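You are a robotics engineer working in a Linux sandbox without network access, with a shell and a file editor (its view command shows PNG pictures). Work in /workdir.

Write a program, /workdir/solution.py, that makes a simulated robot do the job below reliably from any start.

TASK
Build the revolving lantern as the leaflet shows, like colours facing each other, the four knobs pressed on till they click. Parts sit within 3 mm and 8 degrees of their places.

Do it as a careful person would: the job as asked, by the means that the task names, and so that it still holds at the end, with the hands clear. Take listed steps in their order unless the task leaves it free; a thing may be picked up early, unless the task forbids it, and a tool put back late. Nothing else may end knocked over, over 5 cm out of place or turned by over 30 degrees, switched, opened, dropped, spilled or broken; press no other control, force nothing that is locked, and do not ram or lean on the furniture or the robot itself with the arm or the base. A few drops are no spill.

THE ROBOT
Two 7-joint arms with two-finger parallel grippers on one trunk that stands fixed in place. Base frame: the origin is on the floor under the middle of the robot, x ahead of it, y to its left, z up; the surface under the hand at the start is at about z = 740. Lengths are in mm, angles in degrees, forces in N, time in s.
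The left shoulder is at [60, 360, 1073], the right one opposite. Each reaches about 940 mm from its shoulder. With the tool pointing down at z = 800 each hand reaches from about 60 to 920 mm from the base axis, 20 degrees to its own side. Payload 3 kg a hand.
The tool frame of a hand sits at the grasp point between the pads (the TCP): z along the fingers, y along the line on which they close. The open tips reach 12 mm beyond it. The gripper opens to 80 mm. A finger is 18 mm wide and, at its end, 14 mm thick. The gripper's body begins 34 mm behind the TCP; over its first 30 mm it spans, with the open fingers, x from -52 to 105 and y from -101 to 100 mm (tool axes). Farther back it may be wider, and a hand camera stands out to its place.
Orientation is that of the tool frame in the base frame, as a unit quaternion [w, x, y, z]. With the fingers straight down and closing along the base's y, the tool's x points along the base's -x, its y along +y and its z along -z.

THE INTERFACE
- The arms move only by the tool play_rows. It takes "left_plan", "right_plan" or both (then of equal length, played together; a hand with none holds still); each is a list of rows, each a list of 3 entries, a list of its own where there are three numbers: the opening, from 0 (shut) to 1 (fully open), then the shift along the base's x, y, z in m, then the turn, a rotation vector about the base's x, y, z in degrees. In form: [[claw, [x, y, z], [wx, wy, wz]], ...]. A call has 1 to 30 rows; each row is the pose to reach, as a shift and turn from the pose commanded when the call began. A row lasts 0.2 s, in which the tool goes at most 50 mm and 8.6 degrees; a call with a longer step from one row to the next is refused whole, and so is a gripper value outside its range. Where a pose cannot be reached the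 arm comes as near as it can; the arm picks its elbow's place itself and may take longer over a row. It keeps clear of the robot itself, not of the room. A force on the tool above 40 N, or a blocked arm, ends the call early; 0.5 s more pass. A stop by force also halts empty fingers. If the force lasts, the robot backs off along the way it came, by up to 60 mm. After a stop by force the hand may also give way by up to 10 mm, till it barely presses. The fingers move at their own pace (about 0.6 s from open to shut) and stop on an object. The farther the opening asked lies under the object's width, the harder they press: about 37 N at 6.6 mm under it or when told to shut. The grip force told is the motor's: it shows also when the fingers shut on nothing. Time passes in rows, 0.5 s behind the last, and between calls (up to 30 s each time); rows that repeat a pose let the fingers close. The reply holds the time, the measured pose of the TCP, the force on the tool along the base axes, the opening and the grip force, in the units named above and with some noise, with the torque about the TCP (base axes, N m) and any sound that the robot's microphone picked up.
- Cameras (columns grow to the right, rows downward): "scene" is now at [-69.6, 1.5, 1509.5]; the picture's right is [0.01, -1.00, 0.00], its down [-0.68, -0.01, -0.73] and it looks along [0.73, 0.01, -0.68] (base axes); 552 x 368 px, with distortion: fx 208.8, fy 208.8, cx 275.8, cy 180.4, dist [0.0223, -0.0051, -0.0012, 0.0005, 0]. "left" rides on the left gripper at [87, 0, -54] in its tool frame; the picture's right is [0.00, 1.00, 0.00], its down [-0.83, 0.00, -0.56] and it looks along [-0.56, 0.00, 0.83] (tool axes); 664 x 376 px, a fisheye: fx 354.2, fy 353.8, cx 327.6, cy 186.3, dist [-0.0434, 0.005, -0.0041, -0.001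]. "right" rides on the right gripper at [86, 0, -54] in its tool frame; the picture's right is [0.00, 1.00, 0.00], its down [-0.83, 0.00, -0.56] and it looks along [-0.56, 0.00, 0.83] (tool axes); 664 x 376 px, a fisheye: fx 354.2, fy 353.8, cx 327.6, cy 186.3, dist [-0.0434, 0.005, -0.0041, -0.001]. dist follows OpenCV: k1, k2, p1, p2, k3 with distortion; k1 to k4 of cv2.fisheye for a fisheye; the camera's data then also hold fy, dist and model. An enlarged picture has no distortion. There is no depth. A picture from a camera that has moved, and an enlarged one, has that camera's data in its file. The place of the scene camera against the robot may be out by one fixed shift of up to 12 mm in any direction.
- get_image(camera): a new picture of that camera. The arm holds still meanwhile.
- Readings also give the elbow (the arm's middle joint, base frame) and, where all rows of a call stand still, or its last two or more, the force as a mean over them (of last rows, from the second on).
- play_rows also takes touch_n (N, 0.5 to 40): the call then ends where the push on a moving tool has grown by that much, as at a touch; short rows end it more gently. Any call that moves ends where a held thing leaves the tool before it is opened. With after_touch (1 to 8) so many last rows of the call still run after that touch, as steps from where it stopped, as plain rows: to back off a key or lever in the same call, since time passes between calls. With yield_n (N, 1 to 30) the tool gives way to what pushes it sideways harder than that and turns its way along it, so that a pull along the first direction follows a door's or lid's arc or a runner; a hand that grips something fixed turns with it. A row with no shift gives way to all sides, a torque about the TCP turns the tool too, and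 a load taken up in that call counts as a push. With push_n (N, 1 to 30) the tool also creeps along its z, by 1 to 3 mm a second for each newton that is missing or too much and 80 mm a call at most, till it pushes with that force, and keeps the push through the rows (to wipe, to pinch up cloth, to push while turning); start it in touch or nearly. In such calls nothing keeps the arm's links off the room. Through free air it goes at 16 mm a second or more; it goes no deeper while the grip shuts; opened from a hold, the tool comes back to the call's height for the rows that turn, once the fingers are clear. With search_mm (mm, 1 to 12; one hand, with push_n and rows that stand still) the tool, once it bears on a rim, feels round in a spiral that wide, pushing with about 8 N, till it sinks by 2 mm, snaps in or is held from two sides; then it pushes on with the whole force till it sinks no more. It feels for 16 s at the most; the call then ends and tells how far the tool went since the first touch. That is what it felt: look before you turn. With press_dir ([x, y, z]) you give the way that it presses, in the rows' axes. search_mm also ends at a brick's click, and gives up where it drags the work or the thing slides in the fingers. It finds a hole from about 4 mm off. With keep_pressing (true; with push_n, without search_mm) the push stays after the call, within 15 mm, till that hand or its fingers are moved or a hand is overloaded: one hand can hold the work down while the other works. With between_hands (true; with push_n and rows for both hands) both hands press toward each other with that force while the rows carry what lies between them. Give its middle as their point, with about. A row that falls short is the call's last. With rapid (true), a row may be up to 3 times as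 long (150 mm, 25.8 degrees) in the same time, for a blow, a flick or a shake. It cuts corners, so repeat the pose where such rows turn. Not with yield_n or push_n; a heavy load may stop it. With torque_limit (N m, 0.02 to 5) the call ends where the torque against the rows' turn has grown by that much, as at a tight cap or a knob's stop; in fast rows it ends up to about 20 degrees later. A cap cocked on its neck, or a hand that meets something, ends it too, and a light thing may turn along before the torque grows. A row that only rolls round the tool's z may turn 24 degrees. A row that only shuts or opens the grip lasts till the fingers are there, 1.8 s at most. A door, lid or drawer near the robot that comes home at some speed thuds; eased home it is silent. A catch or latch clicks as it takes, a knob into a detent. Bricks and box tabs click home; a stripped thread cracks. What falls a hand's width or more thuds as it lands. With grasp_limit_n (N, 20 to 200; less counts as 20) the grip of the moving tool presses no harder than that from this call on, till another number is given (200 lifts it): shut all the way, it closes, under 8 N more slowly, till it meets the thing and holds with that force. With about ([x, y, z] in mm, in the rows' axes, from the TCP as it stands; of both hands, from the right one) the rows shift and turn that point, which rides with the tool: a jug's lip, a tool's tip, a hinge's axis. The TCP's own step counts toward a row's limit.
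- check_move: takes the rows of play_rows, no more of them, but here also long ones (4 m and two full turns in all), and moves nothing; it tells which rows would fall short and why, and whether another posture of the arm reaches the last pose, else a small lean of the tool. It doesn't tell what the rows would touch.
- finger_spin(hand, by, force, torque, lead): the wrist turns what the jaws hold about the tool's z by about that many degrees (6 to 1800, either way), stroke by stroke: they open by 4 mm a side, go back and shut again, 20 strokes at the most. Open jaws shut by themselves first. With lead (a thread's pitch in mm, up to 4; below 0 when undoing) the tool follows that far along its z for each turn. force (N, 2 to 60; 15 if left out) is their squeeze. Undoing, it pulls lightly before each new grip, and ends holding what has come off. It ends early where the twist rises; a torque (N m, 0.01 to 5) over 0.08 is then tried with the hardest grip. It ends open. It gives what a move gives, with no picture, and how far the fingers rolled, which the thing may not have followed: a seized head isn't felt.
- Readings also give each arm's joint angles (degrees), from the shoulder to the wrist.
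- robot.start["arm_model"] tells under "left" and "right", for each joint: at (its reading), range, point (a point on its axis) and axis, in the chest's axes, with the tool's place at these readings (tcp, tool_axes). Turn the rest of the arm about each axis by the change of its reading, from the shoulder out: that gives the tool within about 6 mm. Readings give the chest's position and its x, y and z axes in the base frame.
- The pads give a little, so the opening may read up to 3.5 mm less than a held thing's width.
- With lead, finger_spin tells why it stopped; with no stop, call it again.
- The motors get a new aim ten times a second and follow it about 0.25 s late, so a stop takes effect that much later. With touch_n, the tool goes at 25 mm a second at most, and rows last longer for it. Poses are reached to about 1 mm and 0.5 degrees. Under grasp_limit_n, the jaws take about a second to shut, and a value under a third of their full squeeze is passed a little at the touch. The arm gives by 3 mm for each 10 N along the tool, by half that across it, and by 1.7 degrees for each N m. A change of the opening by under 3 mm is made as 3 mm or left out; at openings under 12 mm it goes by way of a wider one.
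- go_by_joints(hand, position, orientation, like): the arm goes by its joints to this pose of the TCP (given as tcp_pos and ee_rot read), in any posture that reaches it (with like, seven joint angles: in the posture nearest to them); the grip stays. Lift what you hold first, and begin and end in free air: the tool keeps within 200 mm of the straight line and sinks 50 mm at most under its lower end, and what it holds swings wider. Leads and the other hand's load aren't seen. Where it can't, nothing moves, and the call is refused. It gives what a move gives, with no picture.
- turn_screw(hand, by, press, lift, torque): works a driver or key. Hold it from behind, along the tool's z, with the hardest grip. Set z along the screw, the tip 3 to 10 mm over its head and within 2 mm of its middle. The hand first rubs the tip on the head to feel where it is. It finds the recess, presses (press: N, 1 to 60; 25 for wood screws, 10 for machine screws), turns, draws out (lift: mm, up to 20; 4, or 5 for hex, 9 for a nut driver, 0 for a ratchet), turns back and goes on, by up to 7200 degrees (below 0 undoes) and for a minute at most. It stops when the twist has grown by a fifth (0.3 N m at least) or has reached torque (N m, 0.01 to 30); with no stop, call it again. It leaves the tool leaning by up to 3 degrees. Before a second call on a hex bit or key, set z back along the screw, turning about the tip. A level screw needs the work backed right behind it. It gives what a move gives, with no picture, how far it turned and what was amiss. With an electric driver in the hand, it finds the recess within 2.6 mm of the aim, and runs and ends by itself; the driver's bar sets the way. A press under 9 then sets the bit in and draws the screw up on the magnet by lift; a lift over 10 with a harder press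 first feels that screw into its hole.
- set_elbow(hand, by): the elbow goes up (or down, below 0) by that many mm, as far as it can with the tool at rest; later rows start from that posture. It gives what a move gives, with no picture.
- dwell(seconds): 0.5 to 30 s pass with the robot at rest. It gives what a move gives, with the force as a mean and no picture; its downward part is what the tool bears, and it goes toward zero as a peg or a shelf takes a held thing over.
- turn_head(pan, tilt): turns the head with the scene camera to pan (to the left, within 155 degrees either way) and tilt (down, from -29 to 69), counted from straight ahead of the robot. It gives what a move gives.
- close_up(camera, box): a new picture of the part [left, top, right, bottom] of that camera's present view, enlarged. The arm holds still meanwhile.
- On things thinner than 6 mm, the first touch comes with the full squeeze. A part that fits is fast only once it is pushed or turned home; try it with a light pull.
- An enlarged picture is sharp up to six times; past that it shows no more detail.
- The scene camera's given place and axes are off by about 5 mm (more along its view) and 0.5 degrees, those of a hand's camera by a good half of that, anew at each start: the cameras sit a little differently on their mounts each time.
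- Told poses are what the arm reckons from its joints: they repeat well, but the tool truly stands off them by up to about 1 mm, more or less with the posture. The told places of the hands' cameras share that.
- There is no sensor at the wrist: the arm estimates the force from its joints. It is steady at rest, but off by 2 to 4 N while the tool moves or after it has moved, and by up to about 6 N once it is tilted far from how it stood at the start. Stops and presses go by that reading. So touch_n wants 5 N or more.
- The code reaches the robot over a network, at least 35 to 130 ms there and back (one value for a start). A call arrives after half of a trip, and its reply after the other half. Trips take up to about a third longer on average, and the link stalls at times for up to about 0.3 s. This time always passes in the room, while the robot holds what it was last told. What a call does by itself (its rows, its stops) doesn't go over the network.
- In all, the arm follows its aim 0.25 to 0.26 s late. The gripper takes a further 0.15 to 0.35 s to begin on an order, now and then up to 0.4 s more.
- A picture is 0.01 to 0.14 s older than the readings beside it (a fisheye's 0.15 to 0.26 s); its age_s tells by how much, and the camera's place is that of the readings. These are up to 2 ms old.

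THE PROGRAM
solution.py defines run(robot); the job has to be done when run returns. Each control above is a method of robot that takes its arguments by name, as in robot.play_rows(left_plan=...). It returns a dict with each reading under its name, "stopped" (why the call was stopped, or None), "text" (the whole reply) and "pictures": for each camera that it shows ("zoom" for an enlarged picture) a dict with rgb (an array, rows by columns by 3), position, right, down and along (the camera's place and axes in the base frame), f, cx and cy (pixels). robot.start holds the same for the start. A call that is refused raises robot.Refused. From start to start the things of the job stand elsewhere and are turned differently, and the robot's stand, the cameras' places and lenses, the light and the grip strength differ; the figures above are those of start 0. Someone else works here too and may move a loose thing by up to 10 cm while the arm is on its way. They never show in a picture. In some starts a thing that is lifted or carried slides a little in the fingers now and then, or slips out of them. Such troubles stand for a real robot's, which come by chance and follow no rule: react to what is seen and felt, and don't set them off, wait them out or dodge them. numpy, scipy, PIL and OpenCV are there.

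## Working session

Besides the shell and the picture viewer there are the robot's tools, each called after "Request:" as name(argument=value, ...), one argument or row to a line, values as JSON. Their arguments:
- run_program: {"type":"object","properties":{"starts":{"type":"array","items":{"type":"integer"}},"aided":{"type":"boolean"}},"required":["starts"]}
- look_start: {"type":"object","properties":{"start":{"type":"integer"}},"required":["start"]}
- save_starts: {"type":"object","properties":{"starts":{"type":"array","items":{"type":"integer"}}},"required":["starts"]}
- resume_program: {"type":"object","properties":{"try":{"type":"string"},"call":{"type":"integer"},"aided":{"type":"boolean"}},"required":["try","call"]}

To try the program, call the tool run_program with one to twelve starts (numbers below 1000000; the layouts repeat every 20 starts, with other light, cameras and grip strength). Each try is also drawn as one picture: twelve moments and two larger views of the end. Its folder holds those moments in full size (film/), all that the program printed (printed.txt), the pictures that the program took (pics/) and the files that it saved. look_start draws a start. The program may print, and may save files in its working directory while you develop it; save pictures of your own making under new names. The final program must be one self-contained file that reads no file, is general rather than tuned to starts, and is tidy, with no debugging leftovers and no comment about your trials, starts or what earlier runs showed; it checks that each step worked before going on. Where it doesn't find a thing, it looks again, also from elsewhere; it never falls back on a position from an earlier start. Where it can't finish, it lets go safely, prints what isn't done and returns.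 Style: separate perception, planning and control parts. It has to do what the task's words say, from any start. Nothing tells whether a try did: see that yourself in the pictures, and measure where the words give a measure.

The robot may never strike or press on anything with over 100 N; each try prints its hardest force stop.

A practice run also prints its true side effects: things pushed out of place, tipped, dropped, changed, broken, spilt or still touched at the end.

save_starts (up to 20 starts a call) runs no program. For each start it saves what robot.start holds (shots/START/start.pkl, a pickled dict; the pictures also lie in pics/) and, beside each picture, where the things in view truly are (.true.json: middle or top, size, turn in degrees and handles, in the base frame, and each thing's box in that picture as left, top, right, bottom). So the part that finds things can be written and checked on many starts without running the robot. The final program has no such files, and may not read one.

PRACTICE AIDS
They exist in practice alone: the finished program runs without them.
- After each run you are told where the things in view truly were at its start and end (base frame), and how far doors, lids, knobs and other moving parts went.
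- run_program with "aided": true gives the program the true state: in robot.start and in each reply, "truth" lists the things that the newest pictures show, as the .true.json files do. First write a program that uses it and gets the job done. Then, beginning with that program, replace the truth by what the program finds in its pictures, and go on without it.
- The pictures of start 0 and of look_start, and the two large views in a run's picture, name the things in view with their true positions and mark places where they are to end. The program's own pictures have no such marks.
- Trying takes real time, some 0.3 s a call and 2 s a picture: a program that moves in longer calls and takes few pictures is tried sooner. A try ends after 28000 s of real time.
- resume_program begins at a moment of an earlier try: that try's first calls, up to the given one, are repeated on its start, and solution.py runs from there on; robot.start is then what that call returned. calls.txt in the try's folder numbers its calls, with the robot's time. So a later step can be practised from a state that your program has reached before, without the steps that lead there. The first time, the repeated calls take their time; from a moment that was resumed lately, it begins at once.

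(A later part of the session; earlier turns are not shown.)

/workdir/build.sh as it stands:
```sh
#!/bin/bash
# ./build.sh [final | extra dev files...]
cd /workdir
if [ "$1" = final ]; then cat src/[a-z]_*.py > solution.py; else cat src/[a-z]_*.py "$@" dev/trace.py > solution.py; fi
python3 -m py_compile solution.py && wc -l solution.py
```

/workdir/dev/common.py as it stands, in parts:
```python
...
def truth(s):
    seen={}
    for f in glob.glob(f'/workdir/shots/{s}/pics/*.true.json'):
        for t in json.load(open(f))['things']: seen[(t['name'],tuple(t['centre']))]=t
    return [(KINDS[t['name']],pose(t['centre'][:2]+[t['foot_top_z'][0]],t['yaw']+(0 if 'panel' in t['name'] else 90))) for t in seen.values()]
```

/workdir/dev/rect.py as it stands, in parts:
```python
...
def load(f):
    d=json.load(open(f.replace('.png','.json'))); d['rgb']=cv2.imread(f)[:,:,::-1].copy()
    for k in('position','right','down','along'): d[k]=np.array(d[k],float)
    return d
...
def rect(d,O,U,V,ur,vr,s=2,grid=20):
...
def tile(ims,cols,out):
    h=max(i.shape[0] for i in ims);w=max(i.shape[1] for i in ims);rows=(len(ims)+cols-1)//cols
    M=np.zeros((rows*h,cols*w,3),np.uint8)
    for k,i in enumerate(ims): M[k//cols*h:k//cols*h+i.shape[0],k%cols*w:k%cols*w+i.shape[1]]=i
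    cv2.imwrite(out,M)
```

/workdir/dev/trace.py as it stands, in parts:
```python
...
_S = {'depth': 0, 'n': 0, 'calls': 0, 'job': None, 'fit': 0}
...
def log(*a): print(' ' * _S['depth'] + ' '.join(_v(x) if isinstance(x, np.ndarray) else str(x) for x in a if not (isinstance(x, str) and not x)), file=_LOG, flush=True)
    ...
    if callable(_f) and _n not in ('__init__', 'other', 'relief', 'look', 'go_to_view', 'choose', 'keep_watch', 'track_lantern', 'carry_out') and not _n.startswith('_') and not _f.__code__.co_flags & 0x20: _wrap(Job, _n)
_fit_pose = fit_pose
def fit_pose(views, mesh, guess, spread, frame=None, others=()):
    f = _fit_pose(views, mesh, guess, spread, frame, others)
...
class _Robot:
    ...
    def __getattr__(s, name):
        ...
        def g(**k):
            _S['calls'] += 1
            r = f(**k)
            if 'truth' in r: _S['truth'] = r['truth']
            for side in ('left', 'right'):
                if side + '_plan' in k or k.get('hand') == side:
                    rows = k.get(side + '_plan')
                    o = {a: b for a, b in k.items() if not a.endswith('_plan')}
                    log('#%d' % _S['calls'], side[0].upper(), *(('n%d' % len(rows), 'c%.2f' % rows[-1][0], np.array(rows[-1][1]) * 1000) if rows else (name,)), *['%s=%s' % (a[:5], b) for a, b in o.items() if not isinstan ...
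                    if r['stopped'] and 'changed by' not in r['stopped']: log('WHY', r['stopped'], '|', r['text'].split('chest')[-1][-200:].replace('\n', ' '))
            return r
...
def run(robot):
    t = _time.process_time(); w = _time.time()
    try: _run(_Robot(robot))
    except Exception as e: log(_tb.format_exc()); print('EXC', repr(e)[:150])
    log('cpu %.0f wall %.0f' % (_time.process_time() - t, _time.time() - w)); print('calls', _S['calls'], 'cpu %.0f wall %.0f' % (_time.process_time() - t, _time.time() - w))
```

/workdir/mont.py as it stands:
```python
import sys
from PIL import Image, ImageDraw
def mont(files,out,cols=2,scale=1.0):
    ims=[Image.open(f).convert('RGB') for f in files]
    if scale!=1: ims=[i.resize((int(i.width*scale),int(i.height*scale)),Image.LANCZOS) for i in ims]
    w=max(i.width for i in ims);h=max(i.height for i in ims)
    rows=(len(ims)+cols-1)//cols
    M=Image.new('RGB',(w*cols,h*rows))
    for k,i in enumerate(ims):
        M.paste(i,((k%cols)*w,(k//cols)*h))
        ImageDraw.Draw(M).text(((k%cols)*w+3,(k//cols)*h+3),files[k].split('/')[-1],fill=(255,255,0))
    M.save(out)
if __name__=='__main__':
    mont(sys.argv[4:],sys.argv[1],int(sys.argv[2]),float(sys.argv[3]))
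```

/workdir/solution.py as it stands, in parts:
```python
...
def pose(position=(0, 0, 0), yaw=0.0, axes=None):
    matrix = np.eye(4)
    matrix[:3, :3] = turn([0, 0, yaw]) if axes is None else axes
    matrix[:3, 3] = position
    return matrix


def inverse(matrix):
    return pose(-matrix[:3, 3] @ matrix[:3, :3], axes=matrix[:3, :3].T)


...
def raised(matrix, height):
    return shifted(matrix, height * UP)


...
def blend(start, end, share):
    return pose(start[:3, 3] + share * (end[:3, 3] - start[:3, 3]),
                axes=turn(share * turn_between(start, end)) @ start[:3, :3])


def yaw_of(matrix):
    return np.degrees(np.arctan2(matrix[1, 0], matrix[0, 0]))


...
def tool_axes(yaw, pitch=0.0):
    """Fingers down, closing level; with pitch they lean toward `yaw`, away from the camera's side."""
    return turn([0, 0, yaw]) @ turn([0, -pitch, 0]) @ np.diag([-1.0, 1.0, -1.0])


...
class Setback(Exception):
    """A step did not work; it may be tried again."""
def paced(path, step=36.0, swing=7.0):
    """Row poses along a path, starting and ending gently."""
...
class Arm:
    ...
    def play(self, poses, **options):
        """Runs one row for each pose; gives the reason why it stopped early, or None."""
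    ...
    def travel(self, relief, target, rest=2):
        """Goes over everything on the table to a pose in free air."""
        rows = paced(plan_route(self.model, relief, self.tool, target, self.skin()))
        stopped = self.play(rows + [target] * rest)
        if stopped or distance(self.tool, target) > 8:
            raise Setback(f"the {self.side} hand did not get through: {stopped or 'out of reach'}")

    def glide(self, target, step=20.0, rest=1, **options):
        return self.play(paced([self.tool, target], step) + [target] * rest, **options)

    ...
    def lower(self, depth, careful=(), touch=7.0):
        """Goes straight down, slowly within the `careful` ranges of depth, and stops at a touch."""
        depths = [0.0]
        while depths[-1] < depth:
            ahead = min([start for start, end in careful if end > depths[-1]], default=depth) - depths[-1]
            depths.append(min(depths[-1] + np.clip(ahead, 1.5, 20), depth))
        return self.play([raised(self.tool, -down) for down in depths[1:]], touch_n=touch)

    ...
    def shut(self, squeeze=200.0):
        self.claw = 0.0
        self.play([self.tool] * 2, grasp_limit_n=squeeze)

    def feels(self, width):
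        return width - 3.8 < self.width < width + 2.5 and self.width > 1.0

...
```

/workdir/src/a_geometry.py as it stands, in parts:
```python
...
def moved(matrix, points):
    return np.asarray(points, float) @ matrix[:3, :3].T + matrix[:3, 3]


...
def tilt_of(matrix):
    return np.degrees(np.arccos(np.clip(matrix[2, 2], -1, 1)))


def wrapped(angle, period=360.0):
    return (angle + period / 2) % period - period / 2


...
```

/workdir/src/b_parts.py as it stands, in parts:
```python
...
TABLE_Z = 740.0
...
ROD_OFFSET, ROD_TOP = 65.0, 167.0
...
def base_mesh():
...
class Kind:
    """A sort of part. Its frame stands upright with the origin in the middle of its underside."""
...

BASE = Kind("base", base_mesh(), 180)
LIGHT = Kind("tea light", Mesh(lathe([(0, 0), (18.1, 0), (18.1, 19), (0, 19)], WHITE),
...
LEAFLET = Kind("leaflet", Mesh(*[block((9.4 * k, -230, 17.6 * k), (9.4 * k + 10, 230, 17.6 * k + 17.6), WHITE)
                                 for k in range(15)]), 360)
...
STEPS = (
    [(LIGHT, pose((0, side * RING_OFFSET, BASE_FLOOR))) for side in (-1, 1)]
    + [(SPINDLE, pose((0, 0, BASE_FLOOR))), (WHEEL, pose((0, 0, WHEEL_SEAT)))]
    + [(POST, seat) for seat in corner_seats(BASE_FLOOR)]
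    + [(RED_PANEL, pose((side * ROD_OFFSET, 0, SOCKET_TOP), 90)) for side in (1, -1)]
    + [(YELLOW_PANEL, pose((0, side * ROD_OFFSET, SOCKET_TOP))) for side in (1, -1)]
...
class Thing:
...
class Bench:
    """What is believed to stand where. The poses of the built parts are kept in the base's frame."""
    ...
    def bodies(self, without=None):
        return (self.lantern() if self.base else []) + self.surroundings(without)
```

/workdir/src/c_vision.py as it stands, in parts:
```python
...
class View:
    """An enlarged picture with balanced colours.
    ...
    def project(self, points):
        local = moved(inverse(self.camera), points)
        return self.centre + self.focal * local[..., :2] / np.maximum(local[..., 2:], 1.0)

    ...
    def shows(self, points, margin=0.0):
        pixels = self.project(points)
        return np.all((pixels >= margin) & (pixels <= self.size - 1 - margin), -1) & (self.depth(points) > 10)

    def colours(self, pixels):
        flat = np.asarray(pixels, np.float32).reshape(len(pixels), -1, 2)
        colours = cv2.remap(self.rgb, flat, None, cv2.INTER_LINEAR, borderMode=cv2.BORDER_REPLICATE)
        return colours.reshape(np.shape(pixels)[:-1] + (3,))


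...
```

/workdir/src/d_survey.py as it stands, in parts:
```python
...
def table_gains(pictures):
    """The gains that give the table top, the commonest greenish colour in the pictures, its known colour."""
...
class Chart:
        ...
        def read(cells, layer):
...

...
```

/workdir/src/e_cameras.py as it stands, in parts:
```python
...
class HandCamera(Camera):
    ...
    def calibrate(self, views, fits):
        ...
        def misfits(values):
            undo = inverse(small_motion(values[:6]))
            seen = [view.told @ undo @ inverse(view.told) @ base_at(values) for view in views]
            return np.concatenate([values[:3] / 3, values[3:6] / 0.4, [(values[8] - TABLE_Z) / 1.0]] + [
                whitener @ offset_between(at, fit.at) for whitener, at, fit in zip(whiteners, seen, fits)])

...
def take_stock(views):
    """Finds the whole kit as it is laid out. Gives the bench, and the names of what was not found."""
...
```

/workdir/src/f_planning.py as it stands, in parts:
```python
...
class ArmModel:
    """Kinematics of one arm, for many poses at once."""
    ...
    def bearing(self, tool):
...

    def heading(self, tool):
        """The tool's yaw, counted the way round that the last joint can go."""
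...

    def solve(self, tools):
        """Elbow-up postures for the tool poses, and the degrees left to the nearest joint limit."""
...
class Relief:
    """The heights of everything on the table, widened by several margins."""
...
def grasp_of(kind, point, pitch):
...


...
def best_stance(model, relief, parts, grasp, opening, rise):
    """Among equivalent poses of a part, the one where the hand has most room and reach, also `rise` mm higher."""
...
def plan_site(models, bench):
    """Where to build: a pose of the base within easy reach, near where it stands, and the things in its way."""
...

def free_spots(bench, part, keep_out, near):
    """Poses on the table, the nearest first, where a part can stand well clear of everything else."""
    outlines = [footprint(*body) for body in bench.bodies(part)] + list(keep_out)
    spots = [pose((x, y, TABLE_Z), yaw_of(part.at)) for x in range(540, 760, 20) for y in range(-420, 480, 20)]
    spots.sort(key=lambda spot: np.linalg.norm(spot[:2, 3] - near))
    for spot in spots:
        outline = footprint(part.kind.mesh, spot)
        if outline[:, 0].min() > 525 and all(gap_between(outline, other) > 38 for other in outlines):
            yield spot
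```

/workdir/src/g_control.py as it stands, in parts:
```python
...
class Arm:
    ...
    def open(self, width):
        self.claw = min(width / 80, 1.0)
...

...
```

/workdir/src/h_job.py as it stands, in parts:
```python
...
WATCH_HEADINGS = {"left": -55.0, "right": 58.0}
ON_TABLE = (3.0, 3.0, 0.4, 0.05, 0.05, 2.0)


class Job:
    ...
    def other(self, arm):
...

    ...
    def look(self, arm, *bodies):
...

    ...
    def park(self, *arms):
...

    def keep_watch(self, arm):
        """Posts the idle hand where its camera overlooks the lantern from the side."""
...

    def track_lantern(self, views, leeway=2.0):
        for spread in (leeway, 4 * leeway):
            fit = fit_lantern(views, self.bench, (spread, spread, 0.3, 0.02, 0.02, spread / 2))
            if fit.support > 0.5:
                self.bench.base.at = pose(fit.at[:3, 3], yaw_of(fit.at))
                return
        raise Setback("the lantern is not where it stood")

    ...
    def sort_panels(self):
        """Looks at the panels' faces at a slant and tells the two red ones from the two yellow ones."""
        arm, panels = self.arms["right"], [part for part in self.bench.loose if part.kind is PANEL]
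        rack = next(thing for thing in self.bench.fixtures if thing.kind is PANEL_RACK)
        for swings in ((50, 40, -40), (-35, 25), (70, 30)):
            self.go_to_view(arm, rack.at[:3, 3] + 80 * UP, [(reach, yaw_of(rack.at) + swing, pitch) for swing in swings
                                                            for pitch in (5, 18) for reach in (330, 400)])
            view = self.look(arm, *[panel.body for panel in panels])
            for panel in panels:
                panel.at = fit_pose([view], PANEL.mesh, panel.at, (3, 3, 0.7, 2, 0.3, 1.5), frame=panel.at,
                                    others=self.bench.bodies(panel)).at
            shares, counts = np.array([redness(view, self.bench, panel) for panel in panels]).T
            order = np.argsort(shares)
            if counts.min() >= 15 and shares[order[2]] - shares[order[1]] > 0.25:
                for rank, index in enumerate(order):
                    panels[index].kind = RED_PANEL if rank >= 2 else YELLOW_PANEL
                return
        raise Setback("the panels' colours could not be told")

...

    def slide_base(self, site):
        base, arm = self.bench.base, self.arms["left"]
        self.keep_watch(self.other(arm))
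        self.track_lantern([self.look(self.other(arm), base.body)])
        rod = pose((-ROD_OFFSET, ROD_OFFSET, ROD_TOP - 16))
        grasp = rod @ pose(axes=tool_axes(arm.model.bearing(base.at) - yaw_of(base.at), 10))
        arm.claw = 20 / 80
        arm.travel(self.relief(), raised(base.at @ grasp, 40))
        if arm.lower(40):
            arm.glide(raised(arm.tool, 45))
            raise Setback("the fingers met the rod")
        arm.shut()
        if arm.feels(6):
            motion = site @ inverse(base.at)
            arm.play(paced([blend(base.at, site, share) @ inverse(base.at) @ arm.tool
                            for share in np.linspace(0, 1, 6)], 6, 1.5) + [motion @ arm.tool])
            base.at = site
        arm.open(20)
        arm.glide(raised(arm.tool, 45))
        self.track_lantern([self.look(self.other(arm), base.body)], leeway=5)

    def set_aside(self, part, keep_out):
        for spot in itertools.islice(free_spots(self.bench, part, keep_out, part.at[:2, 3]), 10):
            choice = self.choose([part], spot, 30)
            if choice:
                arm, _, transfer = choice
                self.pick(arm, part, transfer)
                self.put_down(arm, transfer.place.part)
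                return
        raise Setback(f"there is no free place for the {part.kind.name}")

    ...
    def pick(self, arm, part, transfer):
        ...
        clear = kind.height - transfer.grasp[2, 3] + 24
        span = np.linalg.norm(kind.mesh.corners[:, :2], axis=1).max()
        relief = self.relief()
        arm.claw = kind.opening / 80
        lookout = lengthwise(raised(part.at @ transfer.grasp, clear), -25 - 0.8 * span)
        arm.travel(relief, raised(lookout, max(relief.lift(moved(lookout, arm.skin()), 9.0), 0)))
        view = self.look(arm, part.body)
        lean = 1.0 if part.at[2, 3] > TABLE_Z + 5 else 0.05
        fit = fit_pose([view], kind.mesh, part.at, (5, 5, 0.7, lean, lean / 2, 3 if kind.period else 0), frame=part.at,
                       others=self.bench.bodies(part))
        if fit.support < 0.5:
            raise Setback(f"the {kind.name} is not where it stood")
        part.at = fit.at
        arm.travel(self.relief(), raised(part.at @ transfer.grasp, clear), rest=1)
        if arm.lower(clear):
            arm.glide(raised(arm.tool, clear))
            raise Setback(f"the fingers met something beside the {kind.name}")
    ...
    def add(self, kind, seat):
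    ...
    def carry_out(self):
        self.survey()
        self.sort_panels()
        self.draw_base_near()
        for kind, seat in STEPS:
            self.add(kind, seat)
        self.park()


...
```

```bash
cd /workdir; cat > /tmp/lf.py <<'E'
exec(open('/workdir/dev/common.py').read())
ims=[]
for s in (2,5,7,11,17,19):
    pics=[rect.load(f'/workdir/runs/007_start{s}/pics/00{k}_zoom.png') for k in (6,7)]
    g=table_gains(pics); V=[View(p,g) for p in pics]
    b,miss=take_stock(V)
    L=next(t for t in b.fixtures if t.kind is LEAFLET)
    u,v=np.meshgrid(np.linspace(230,-230,400),np.linspace(300,0,260))
    P=moved(L.at,np.stack([v*0.471,u,v*0.882],-1))
    im=np.zeros((260,400,3))
    for w in V:
        sh=w.shows(P); im[sh]=w.colours(w.project(P))[sh]
    ims.append((im[:,:,::-1]*330).clip(0,255).astype(np.uint8))
rect.tile(ims,3,'/tmp/m.png')
E
python3 /tmp/lf.py; grep -l . runs/00[2-6]*/calls.txt | head; grep -n "close_up" runs/002_start0/calls.txt | head
```

```text
runs/002_start0/calls.txt
runs/003_start0/calls.txt
runs/004_start0/calls.txt
runs/005_start0/calls.txt
runs/006_start1/calls.txt
runs/006_start15/calls.txt
1:1 0.0 s close_up
2:2 0.1 s close_up
3:3 0.2 s close_up
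4:4 0.2 s close_up
5:5 0.3 s close_up
6:6 0.4 s close_up
7:7 0.4 s close_up
8:8 0.5 s close_up
9:9 0.6 s close_up
```

View /tmp/m.png

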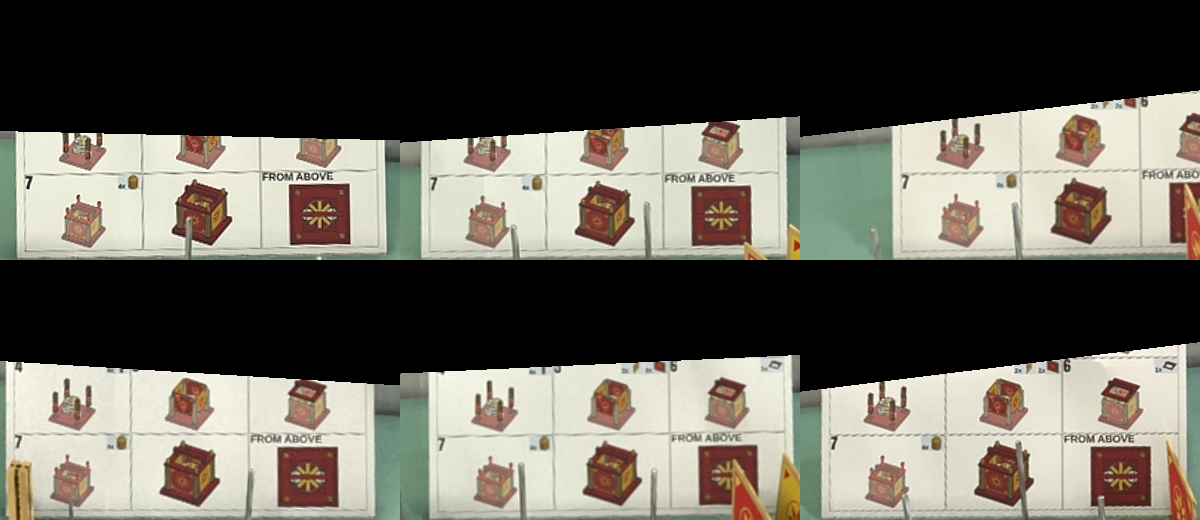

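```bash
cd /workdir; python3 - <<'E'
import re
p='src/b_parts.py'; s=open(p).read()
s=s.replace('BASE = Kind("base", base_mesh(), 180)','BASE = Kind("base", base_mesh(), 180, 22, ((0, 0, 37),), (0, 8, 15), grip_yaw=90)')
open(p,'w').write(s)
p='src/f_planning.py'; s=open(p).read()
s=s.replace('''def free_spots(''','''def plan_slide(model, relief, base, site):
    """A grasp for sliding the base, and its width: on the boss, which also turns it, else on a near rod."""
    handles = [(pose(yaw=yaw) @ grasp_of(BASE, BASE.grips[0], pitch), BASE.width)
               for pitch in BASE.pitches for yaw in (0, 180)]
    facing = model.bearing(base) - yaw_of(base)
    handles += [(pose((-ROD_OFFSET, side * ROD_OFFSET, ROD_TOP - 16), axes=tool_axes(facing, 25)), 6.0)
                for side in (1, -1)]
    for grasp, width in handles:
        headings = [model.heading(at @ grasp) for at in (base, site)]
        if (best_stance(model, relief, [base], grasp, width + 10, 60).ease > 0 and model.solve([site @ grasp])[1] > 3
                and abs(headings[1] - headings[0]) < 90):
            return grasp, width
    return None


def free_spots(''')
open(p,'w').write(s)
p='src/h_job.py'; s=open(p).read()
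a=s.index('    def slide_base'); b=s.index('    def set_aside')
s=s[:a]+'''    def slide_base(self, site):
        base, relief = self.bench.base, self.relief()
        plans = [(arm, *plan) for arm in self.arms.values() if (plan := plan_slide(arm.model, relief, base.at, site))]
        if not plans:
            raise Setback("the base is out of reach")
        arm, grasp, width = max(plans, key=lambda plan: plan[2])
        self.keep_watch(self.other(arm))
        self.track_lantern([self.look(self.other(arm), base.body)])
        arm.claw = (width + 10) / 80
        arm.travel(self.relief(), raised(base.at @ grasp, 35))
        if not arm.lower(35):
            arm.shut()
            if arm.feels(width):
                path = [blend(base.at, site, share) @ inverse(base.at) @ arm.tool for share in np.linspace(0, 1, 6)]
                arm.play(paced(path, 6, 1.5) + path[-1:])
                base.at = site
            arm.open(width + 10)
        arm.glide(raised(arm.tool, 40))
        self.track_lantern([self.look(self.other(arm), base.body)], leeway=5)

'''+s[b:]
s=s.replace('(spread, spread, 0.3, 0.02, 0.02, spread / 2)','(spread, spread, 0, 0, 0, spread / 2)')
s=s.replace('(5, 5, 0.7, lean, lean / 2,','(5, 5, 0.1, lean, lean / 2,')
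s=s.replace('(3, 3, 0.7, 2, 0.3, 1.5)','(3, 3, 0.1, 2, 0.1, 1.5)')
s=s.replace('''        for kind, seat in STEPS:
            self.add(kind, seat)
        self.park()
''','''        self.build()

    def build(self):
        while len(self.bench.built) < len(STEPS):
            self.add(*STEPS[len(self.bench.built)])
        self.park()
''')
s=s.replace("ON_TABLE = (3.0, 3.0, 0.4, 0.05, 0.05, 2.0)\n","")
open(p,'w').write(s)
p='src/e_cameras.py'; s=open(p).read()
s=s.replace('[(values[8] - TABLE_Z) / 1.0]','[(values[8] - TABLE_Z) / 0.3]')
open(p,'w').write(s)
p='dev/trace.py'; s=open(p).read()
s=s.replace('''_fit_pose = fit_pose
''','''class _Pk(_pickle.Pickler):
    def persistent_id(s, o):
        if isinstance(o, _Robot): return 'robot'
        if isinstance(o, Kind): return next(k for k, v in globals().items() if v is o and k.isupper())
        if type(o).__name__ in ('Job', 'Arm', 'ArmModel', 'HandCamera', 'HeadCamera', 'Bench', 'Thing', 'Lookout', 'Watch') or type(o).__module__ == Job.__module__:
            first = id(o) not in s.seen; s.seen[id(o)] = o
            return (type(o).__name__, id(o), dict(vars(o)) if first else None)
class _Un(_pickle.Unpickler):
    def persistent_load(s, p):
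        if p == 'robot': return s.robot
        if isinstance(p, str): return globals()[p]
        c = globals()[p[0]]; o = s.seen.setdefault(p[1], c.__new__(c))
        if p[2] is not None: vars(o).update(p[2])
        return o
def _checkpoint(job):
    with open('ck%d.pkl' % (_S['calls'] + _S.get('offset', 0)), 'wb') as f: p = _Pk(f); p.seen = {}; p.dump(job)
    log('== CK', _S['calls'] + _S.get('offset', 0), 'built', len(job.bench.built), 't%.0f' % _S.get('t', 0))
def _restore(robot, blob, offset):
    import io, base64, zlib
    u = _Un(io.BytesIO(zlib.decompress(base64.b64decode(blob)))); u.robot = robot; u.seen = {}
    _S['offset'] = offset; open('offset', 'w').write(str(offset)); return u.load()
def _ck(name):
    f = getattr(Job, name)
    def g(self, *a, **k): _checkpoint(self); return f(self, *a, **k)
    setattr(Job, name, g)
_ck('add')
_fit_pose = fit_pose
''')
s=s.replace("            if 'truth' in r: _S['truth'] = r['truth']\n","            if 'truth' in r: _S['truth'] = r['truth']\n            _S['t'] = r.get('time_s', 0)\n")
open(p,'w').write(s)
E
cat > resume.sh <<'E'
#!/bin/bash
# resume.sh RUNPREFIX CALL [python statement(s) using job] : dev build that continues from a checkpoint
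cd /workdir
python3 - "$@" <<'P'
import sys,glob,zlib,base64
d=glob.glob('/workdir/runs/'+sys.argv[1]+'*')[0]; c=int(sys.argv[2])
blob=base64.b64encode(zlib.compress(open(f'{d}/ck{c}.pkl','rb').read(),9)).decode()
body=sys.argv[3] if len(sys.argv)>3 else 'job.build()'
open('/tmp/_resume.py','w').write(f'\ndef run(robot):\n    job = _restore(robot, "{blob}", {c})\n'+''.join('    '+l+'\n' for l in body.split('\n')))
P
./build.sh /tmp/_resume.py; ls -la solution.py | cut -c24-36
E
chmod +x resume.sh
cat > /tmp/t.py <<'E'
exec(open('/workdir/dev/common.py').read())
print(open('/workdir/dev/feas2.py').read()[:1500])
E
python3 /tmp/t.py
```

```text
exec(open('dev/feas.py').read().split("if __name__")[0])
import sys
def step_ease(B,i,side,pitches,rise):
    kind,seat=LEAFLET[i]
    R=Relief([(BASE.mesh,B)]+[(k.mesh,B@s) for k,s in LEAFLET[:i]])
    return np.array([max(best_stance(M[side],R,likenesses(kind,B@seat),grasp_of(kind,g,p),kind.width+8,rise).ease for g in kind.grips[:(3 if 'panel' in kind.name else 1)]) for p in pitches]).clip(-1)
for x,y,a in eval(sys.argv[1]):
    B=pose((x,y,740),a)
    print((x,y,a),'light',min(step_ease(B,i,'left',(0,8),150).max() for i in(0,1)).round(1),'spin',step_ease(B,2,'left',(15,25,30,35,40),90),'wheel',step_ease(B,3,'left',(0,15),110).max().round(1),
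      'post',np.min([step_ease(B,i,'left',(25,30),150) for i in(4,5,6,7)],0),'panel',np.min([step_ease(B,i,'right',(15,30,35),125) for i in(8,9,10,11)],0),'top',step_ease(B,12,'right',(0,20),35),
      'knob',np.array([max(step_ease(B,i,s,(0,20,30),30).max() for s in('left','right')) for i in(13,14)]),flush=True)
```

```bash
cd /workdir; cat > dev/f3.py <<'E'
exec(open('/workdir/dev/common.py').read())
for s in range(20):
    st=pickle.load(open(f'shots/{s}/start.pkl','rb')); M={k:ArmModel(st,k) for k in('left','right')}
    b=Bench()
    for k,at in truth(s):
        if k is BASE: b.base=Thing(k,pose(at[:3,3],wrapped(yaw_of(at),180)))
        else: b.loose.append(Thing(k,at))
    if not b.base: continue
    site,way=plan_site(M,b); R=Relief(b.bodies())
    print(s,b.base.at[:2,3],round(yaw_of(b.base.at)),'->',site[:2,3],round(yaw_of(site)),[(k,(p[1],round(180-tilt_of(p[0]))) if (p:=plan_slide(M[k],R,b.base.at,site)) else None) for k in M],[t.kind.name for t in way])
E
python3 dev/f3.py; ./build.sh
```

```text
0 [743.   8.] 0 -> [728.   8.] -8 [('left', (22, 0)), ('right', (22, 0))] ['knob']
1 [721.  43.] 5 -> [706.  43.] -3 [('left', (22, 0)), ('right', (22, 0))] []
2 [741.  18.] -22 -> [741.  18.] -22 [('left', (22, 0)), ('right', (22, 0))] []
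3 [765.  55.] 9 -> [705.  -5.] 9 [('left', (22, 0)), ('right', (6.0, 25))] []
4 [787.  81.] -3 -> [727.  41.] -11 [('left', (22, 0)), ('right', (6.0, 25))] ['knob']
5 [793.  68.] 14 -> [703.   8.] 6 [('left', (22, 0)), ('right', (6.0, 25))] []
6 [721.  20.] -9 -> [721.  20.] -9 [('left', (22, 0)), ('right', (22, 0))] []
7 [741.  77.] 9 -> [696.  37.] 1 [('left', (22, 0)), ('right', (6.0, 25))] []
8 [754.  81.] 6 -> [709.  41.] -2 [('left', (22, 0)), ('right', (6.0, 25))] ['knob']
9 [781.  27.] 18 -> [691.  27.] 10 [('left', (22, 0)), ('right', (6.0, 25))] ['knob']
10 [745.  20.] -6 -> [745.  20.] -14 [('left', (22, 0)), ('right', (22, 0))] []
11 [740.  22.] -36 -> [740.  22.] -36 [('left', (22, 0)), ('right', (22, 0))] []
12 [795.  65.] -13 -> [735.  65.] -21 [('left', (22, 0)), ('right', (6.0, 25))] ['knob', 'knob']
13 [795.  65.] -16 -> [750.  45.] -24 [('left', (22, 0)), ('right', (6.0, 25))] ['knob']
14 [767.  14.] 15 -> [707.  -6.] 7 [('left', (22, 0)), ('right', (22, 8))] []
15 [715.  47.] 3 -> [715.  47.] -5 [('left', (22, 0)), ('right', (22, 0))] []
16 [798.  51.] -27 -> [768.  51.] -35 [('left', None), ('right', (6.0, 25))] []
17 [753.  12.] -6 -> [753.  12.] -22 [('left', (22, 0)), ('right', (22, 0))] []
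18 [789.  60.] 19 -> [684.  40.] 11 [('left', (22, 0)), ('right', (6.0, 25))] ['knob']
19 [751.  20.] 32 -> [691.   0.] 16 [('left', (22, 0)), ('right', (22, 0))] []
1709 solution.py
```

Request:
run_program(
  starts=[0],
)

```text
start 0: the program ran to its end; ended at 78 s after 40 calls; force stops 0; side effects: none; picture: runs/012_start0/film.png
truly, at the start (base frame, mm): lantern base middle [743.0, 8.0, 824.0], turned -90.0 degrees; lantern post middle [916.0, 427.0, 814.0], turned -112.0 degrees; lantern panel middle [869.0, -161.0, 808.0], turned -20.0 degrees; lantern post middle [896.0, 377.0, 814.0], turned -112.0 degrees; lantern panel middle [852.0, -209.0, 808.0], turned -20.0 degrees; lantern post middle [876.0, 327.0, 814.0], turned -112.0 degrees; lantern panel middle [837.0, -251.0, 808.0], turned -20.0 degrees; lantern post middle [856.0, 277.0, 814.0], turned -112.0 degrees; lantern panel middle [819.0, -300.0, 808.0], turned -20.0 degrees; tea light middle [636.0, 271.0, 757.0], turned -93.0 degrees; tea light middle [686.0, 369.0, 757.0], turned -106.0 degrees; lantern spindle middle [836.0, 227.0, 798.0], turned -112.0 degrees; shadow wheel middle [721.0, 254.0, 771.0], turned -94.0 degrees; lantern top middle [649.0, -246.0, 762.0], turned -106.0 degrees; lantern knob middle [554.0, 84.0, 751.0], turned -127.0 degrees; lantern knob middle [624.0, 14.0, 751.0], turned -101.0 degrees
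truly, at the end (base frame, mm): lantern base middle [833.0, -26.0, 824.0], turned -92.0 degrees; lantern post middle [916.0, 427.0, 814.0], turned -112.0 degrees; lantern panel middle [869.0, -161.0, 808.0], turned -20.0 degrees; lantern post middle [896.0, 377.0, 814.0], turned -112.0 degrees; lantern panel middle [852.0, -209.0, 808.0], turned -20.0 degrees; lantern post middle [876.0, 327.0, 814.0], turned -112.0 degrees; lantern panel middle [837.0, -251.0, 808.0], turned -20.0 degrees; lantern post middle [856.0, 277.0, 814.0], turned -112.0 degrees; lantern panel middle [819.0, -300.0, 808.0], turned -20.0 degrees; tea light middle [636.0, 271.0, 757.0], turned -93.0 degrees; tea light middle [686.0, 369.0, 757.0], turned -106.0 degrees; lantern spindle middle [836.0, 227.0, 798.0], turned -112.0 degrees; shadow wheel middle [721.0, 254.0, 771.0], turned -94.0 degrees; lantern top middle [649.0, -246.0, 762.0], turned -106.0 degrees; lantern knob middle [554.0, 84.0, 751.0], turned -127.0 degrees; lantern knob middle [580.0, -20.0, 751.0], turned -72.0 degrees
setback@40: the lantern is not where it stood
EXC Setback('the lantern is not where it stood')
calls 40 cpu 21 wall 77
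```

```bash
cd /workdir; ./lg 012 draw_base
```

```text
draw_base_near
 set_aside knob[623.7 14.9 740.0|0.0 t0.0]
  pick right knob[623.7 14.9 740.0|0.0 t0.0] T(pitch 0 g[ 0.  0. 18.] ease 0.98/1.00)
   #29 R n15 c0.34 (-119.3 303.5 -210.5) > (623.5 14.7 819.2) w27.0 F(0 1 0)
   F14 knob [30] sup 0.67 d (1.2 -0.7 0.2 0 0.0 0) [624.9 14.1 740.2|-0.0 t0.0]
   #31 R n3 c0.34 (1.4 -0.6 -32.0) > (625.1 14.5 786.6) w27.0 F(-1 0 -0)
   #32 R n2 c0.34 (0.0 0.0 -29.0) touch=7.0 > (625.3 14.7 757.9) w27.0 F(0 -0 1)
   #33 R n2 c0.00 (0.0 0.0 0.0) grasp=200.0 > (625.3 14.6 757.7) w15.8 F(0 -0 1)
   #34 R n4 c0.00 (0.0 0.0 30.0) > (624.5 14.5 787.9) w15.8 F(1 1 0)
  put_down right [580.0 -20.0 740.0|30.0 t0.0]
   #35 R n8 c0.00 (-44.5 -34.5 -17.9) > (581.1 -20.6 770.3) w15.8 F(0 1 0)
   #36 R n7 c0.00 (0.0 0.0 -15.0) touch=5 > (580.8 -20.1 757.6) w15.8 F(-0 1 1) STOP 7
   let_go right
    #37 R n1 c0.34 (0.0 0.0 0.0) > (580.7 -20.1 757.6) w27.0 F(-0 1 1)
    #38 R n4 c0.34 (0.0 0.0 29.0) > (580.5 -20.2 786.3) w27.0 F(-0 1 0)
 slide_base [742.8 9.2 740.0|-16.0 t0.0]
  #39 R n13 c1.00 (19.3 -200.1 296.5) > (599.9 -220.4 1082.7) w79.6 F(3 2 -1)
  F15 lantern [40] sup 0.01 d (0.1 0.1 0 0.0 0.0 0) [742.9 9.3 740.0|-0.1 t0.0]
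  F16 lantern [40] sup 0.03 d (-5.3 4.3 0 0.0 0.0 4.4) [737.4 13.5 740.0|4.4 t0.0]
  SETBACK the lantern is not where it stood
Traceback (most recent call last):
  File "solution.py", line 1707, in run
    try: _run(_Robot(robot))
         ~~~~^^^^^^^^^^^^^^^
  File "solution.py", line 1609, in run
    Job(robot).carry_out()
    ~~~~~~~~~~~~~~~~~~~~^^
  File "solution.py", line 1599, in carry_out
    self.draw_base_near()
    ~~~~~~~~~~~~~~~~~~~^^
  File "solution.py", line 1633, in g
    try: return f(self, *a, **k)
                ~^^^^^^^^^^^^^^^
  File "solution.py", line 1429, in draw_base_near
    self.slide_base(site)
    ~~~~~~~~~~~~~~~^^^^^^
  File "solution.py", line 1633, in g
    try: return f(self, *a, **k)
                ~^^^^^^^^^^^^^^^
  File "solution.py", line 1438, in slide_base
    self.track_lantern([self.look(self.other(arm), base.body)])
    ~~~~~~~~~~~~~~~~~~^^^^^^^^^^^^^^^^^^^^^^^^^^^^^^^^^^^^^^^^^
  File "solution.py", line 1360, in track_lantern
    raise Setback("the lantern is not where it stood")
<run_path>.Setback: the lantern is not where it stood

cpu 21 wall 77
```

```bash
cd /workdir; ls runs/012_start0/film runs/012_start0/pics | tr '\n' ' '; sed -n '14,45p' runs/012_start0/calls.txt | tr '\n' ';'; cd runs/012_start0; python3 ../../mont.py /tmp/m.png 4 0.45 $(ls film/* | tail -8)
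```

```text
runs/012_start0/film: 00_0s.png 01_5s.png 02_15s.png 03_21s.png 04_28s.png 05_33s.png 06_46s.png 07_57s.png 08_62s.png 09_68s.png 10_73s.png 11_78s.png  runs/012_start0/pics: 000_left.json 000_left.png 000_right.json 000_right.png 000_scene.json 000_scene.png 004_scene.json 004_scene.png 005_zoom.json 005_zoom.png 006_zoom.json 006_zoom.png 010_zoom.json 010_zoom.png 013_zoom.json 013_zoom.png 015_zoom.json 015_zoom.png 018_zoom.json 018_zoom.png 023_zoom.json 023_zoom.png 026_zoom.json 026_zoom.png 028_zoom.json 028_zoom.png 031_zoom.json 031_zoom.png 035_zoom.json 035_zoom.png 038_zoom.json 038_zoom.png 050_zoom.json 050_zoom.png 14 27.6 s play_rows;15 27.7 s close_up;16 29.9 s play_rows;17 33.5 s play_rows;18 34.7 s play_rows;19 34.7 s close_up;20 39.4 s play_rows;21 39.5 s close_up;22 42.4 s play_rows;23 42.5 s close_up;24 45.6 s play_rows;25 45.7 s close_up;26 47.9 s play_rows;27 56.7 s play_rows;28 56.8 s close_up;29 61.9 s play_rows;30 62.0 s close_up;31 63.3 s play_rows;32 65.0 s play_rows;33 66.4 s play_rows;34 67.7 s play_rows;35 70.0 s play_rows;36 72.2 s play_rows;37 73.3 s play_rows;38 74.7 s play_rows;39 78.0 s play_rows;40 78.1 s close_up;
```

View /tmp/m.png

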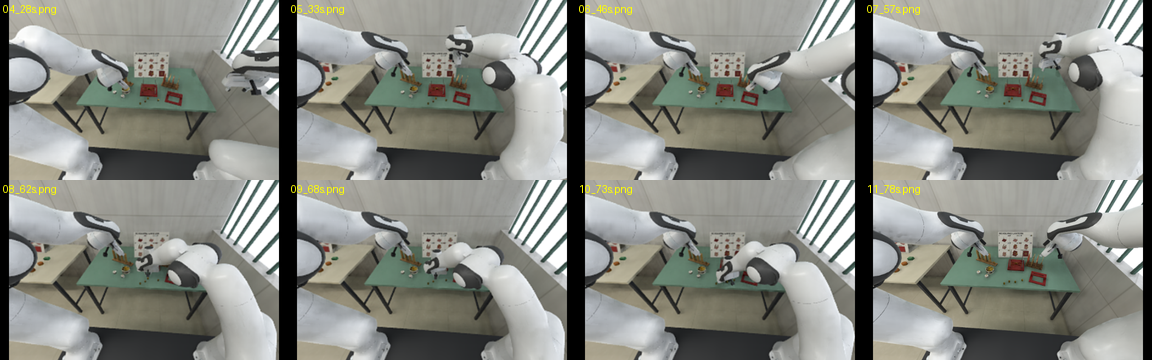

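```bash
cd /workdir; grep '#' runs/012_start0/log.txt | sed 's/ n[0-9].*>//; s/ w[0-9].*||//' | tr -s ' ' | tr '\n' ';'; grep -h -i -m3 "sound\|hear" runs/*/log.txt | head -5; python3 -c "
import pickle; s=pickle.load(open('shots/0/start.pkl','rb')); print(s.keys()); print(s['arm_model']['right']['range'],s['arm_model']['left']['range'])"
```

```text
 #1 L (429.9 539.9 1080.4) q(-33 -24 7 142 3 62 -29) t1; #2 R (429.5 -520.3 1079.8) q(-8 -27 -14 144 -7 62 -17) t4; #7 L (761.7 157.4 1062.7) q(-2 38 27 68 -17 78 -74) t16; #8 L (773.1 144.4 1061.5) q(1 42 27 61 -18 80 -77) t17; #10 L (676.5 84.3 1004.0) q(6 27 21 93 -11 62 -17) t21; #12 L (607.7 -6.4 1062.2) q(19 21 17 93 -6 67 46) t24; #14 L (553.9 214.7 980.6) q(10 -4 8 145 45 20 -69) t28; #16 L (588.5 229.3 1083.5) q(7 -10 3 135 39 38 -73) t30; #17 R (764.2 -137.8 1062.3) q(15 38 4 65 -2 78 -82) t34; #18 R (774.9 -124.6 1062.0) q(16 42 4 58 -3 80 -84) t35; #20 R (677.2 -64.9 1003.5) q(27 27 -1 91 1 62 -24) t39; #22 R (605.1 24.2 1061.7) q(40 21 -6 91 2 68 40) t42; #24 R (557.6 -199.4 980.4) q(31 -3 -12 144 43 19 -68) t46; #26 R (599.7 -220.6 1082.0) q(27 -7 -16 132 35 38 -72) t48; #27 R (743.0 -288.6 1029.3) q(26 25 -24 93 14 59 -32) t57; #29 R (623.5 14.7 819.2) q(50 43 -18 96 18 44 22) t62; #31 R (625.1 14.5 786.6) q(50 47 -18 95 21 41 21) t63; #32 R (625.3 14.7 757.9) q(49 50 -17 93 21 39 21) t65; #33 R (625.3 14.6 757.7) q(49 50 -17 93 21 39 21) t66; #34 R (624.5 14.5 787.9) q(50 47 -18 95 20 41 22) t68; #35 R (581.1 -20.6 770.3) q(45 40 -12 109 14 32 -6) t70; #36 R (580.8 -20.1 757.6) q(45 42 -11 108 14 31 -6) t72; #37 R (580.7 -20.1 757.6) q(45 42 -11 108 14 31 -6) t73; #38 R (580.5 -20.2 786.3) q(45 38 -12 110 13 33 -5) t75; #39 R (599.9 -220.4 1082.7) q(22 -7 -12 132 36 38 -73) t78;dict_keys(['stopped', 'text',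 'time_s', 'left_tcp_pos', 'left_ee_rot', 'left_force', 'left_wrist_torque', 'left_grip_width', 'left_gripper_force', 'left_joint angles', 'left_elbow', 'right_tcp_pos', 'right_ee_rot', 'right_force', 'right_wrist_torque', 'right_grip_width', 'right_gripper_force', 'right_joint angles', 'right_elbow', 'chest position', 'chest axes', 'head pan, tilt', 'pictures', 'arm_model'])
[[-164.0, 164.0], [-99.0, 99.0], [-164.0, 164.0], [6.0, 174.0], [-164.0, 164.0], [-33.0, 179.0], [-209.0, 119.0]] [[-164.0, 164.0], [-99.0, 99.0], [-164.0, 164.0], [6.0, 174.0], [-164.0, 164.0], [-33.0, 179.0], [-209.0, 119.0]]
```

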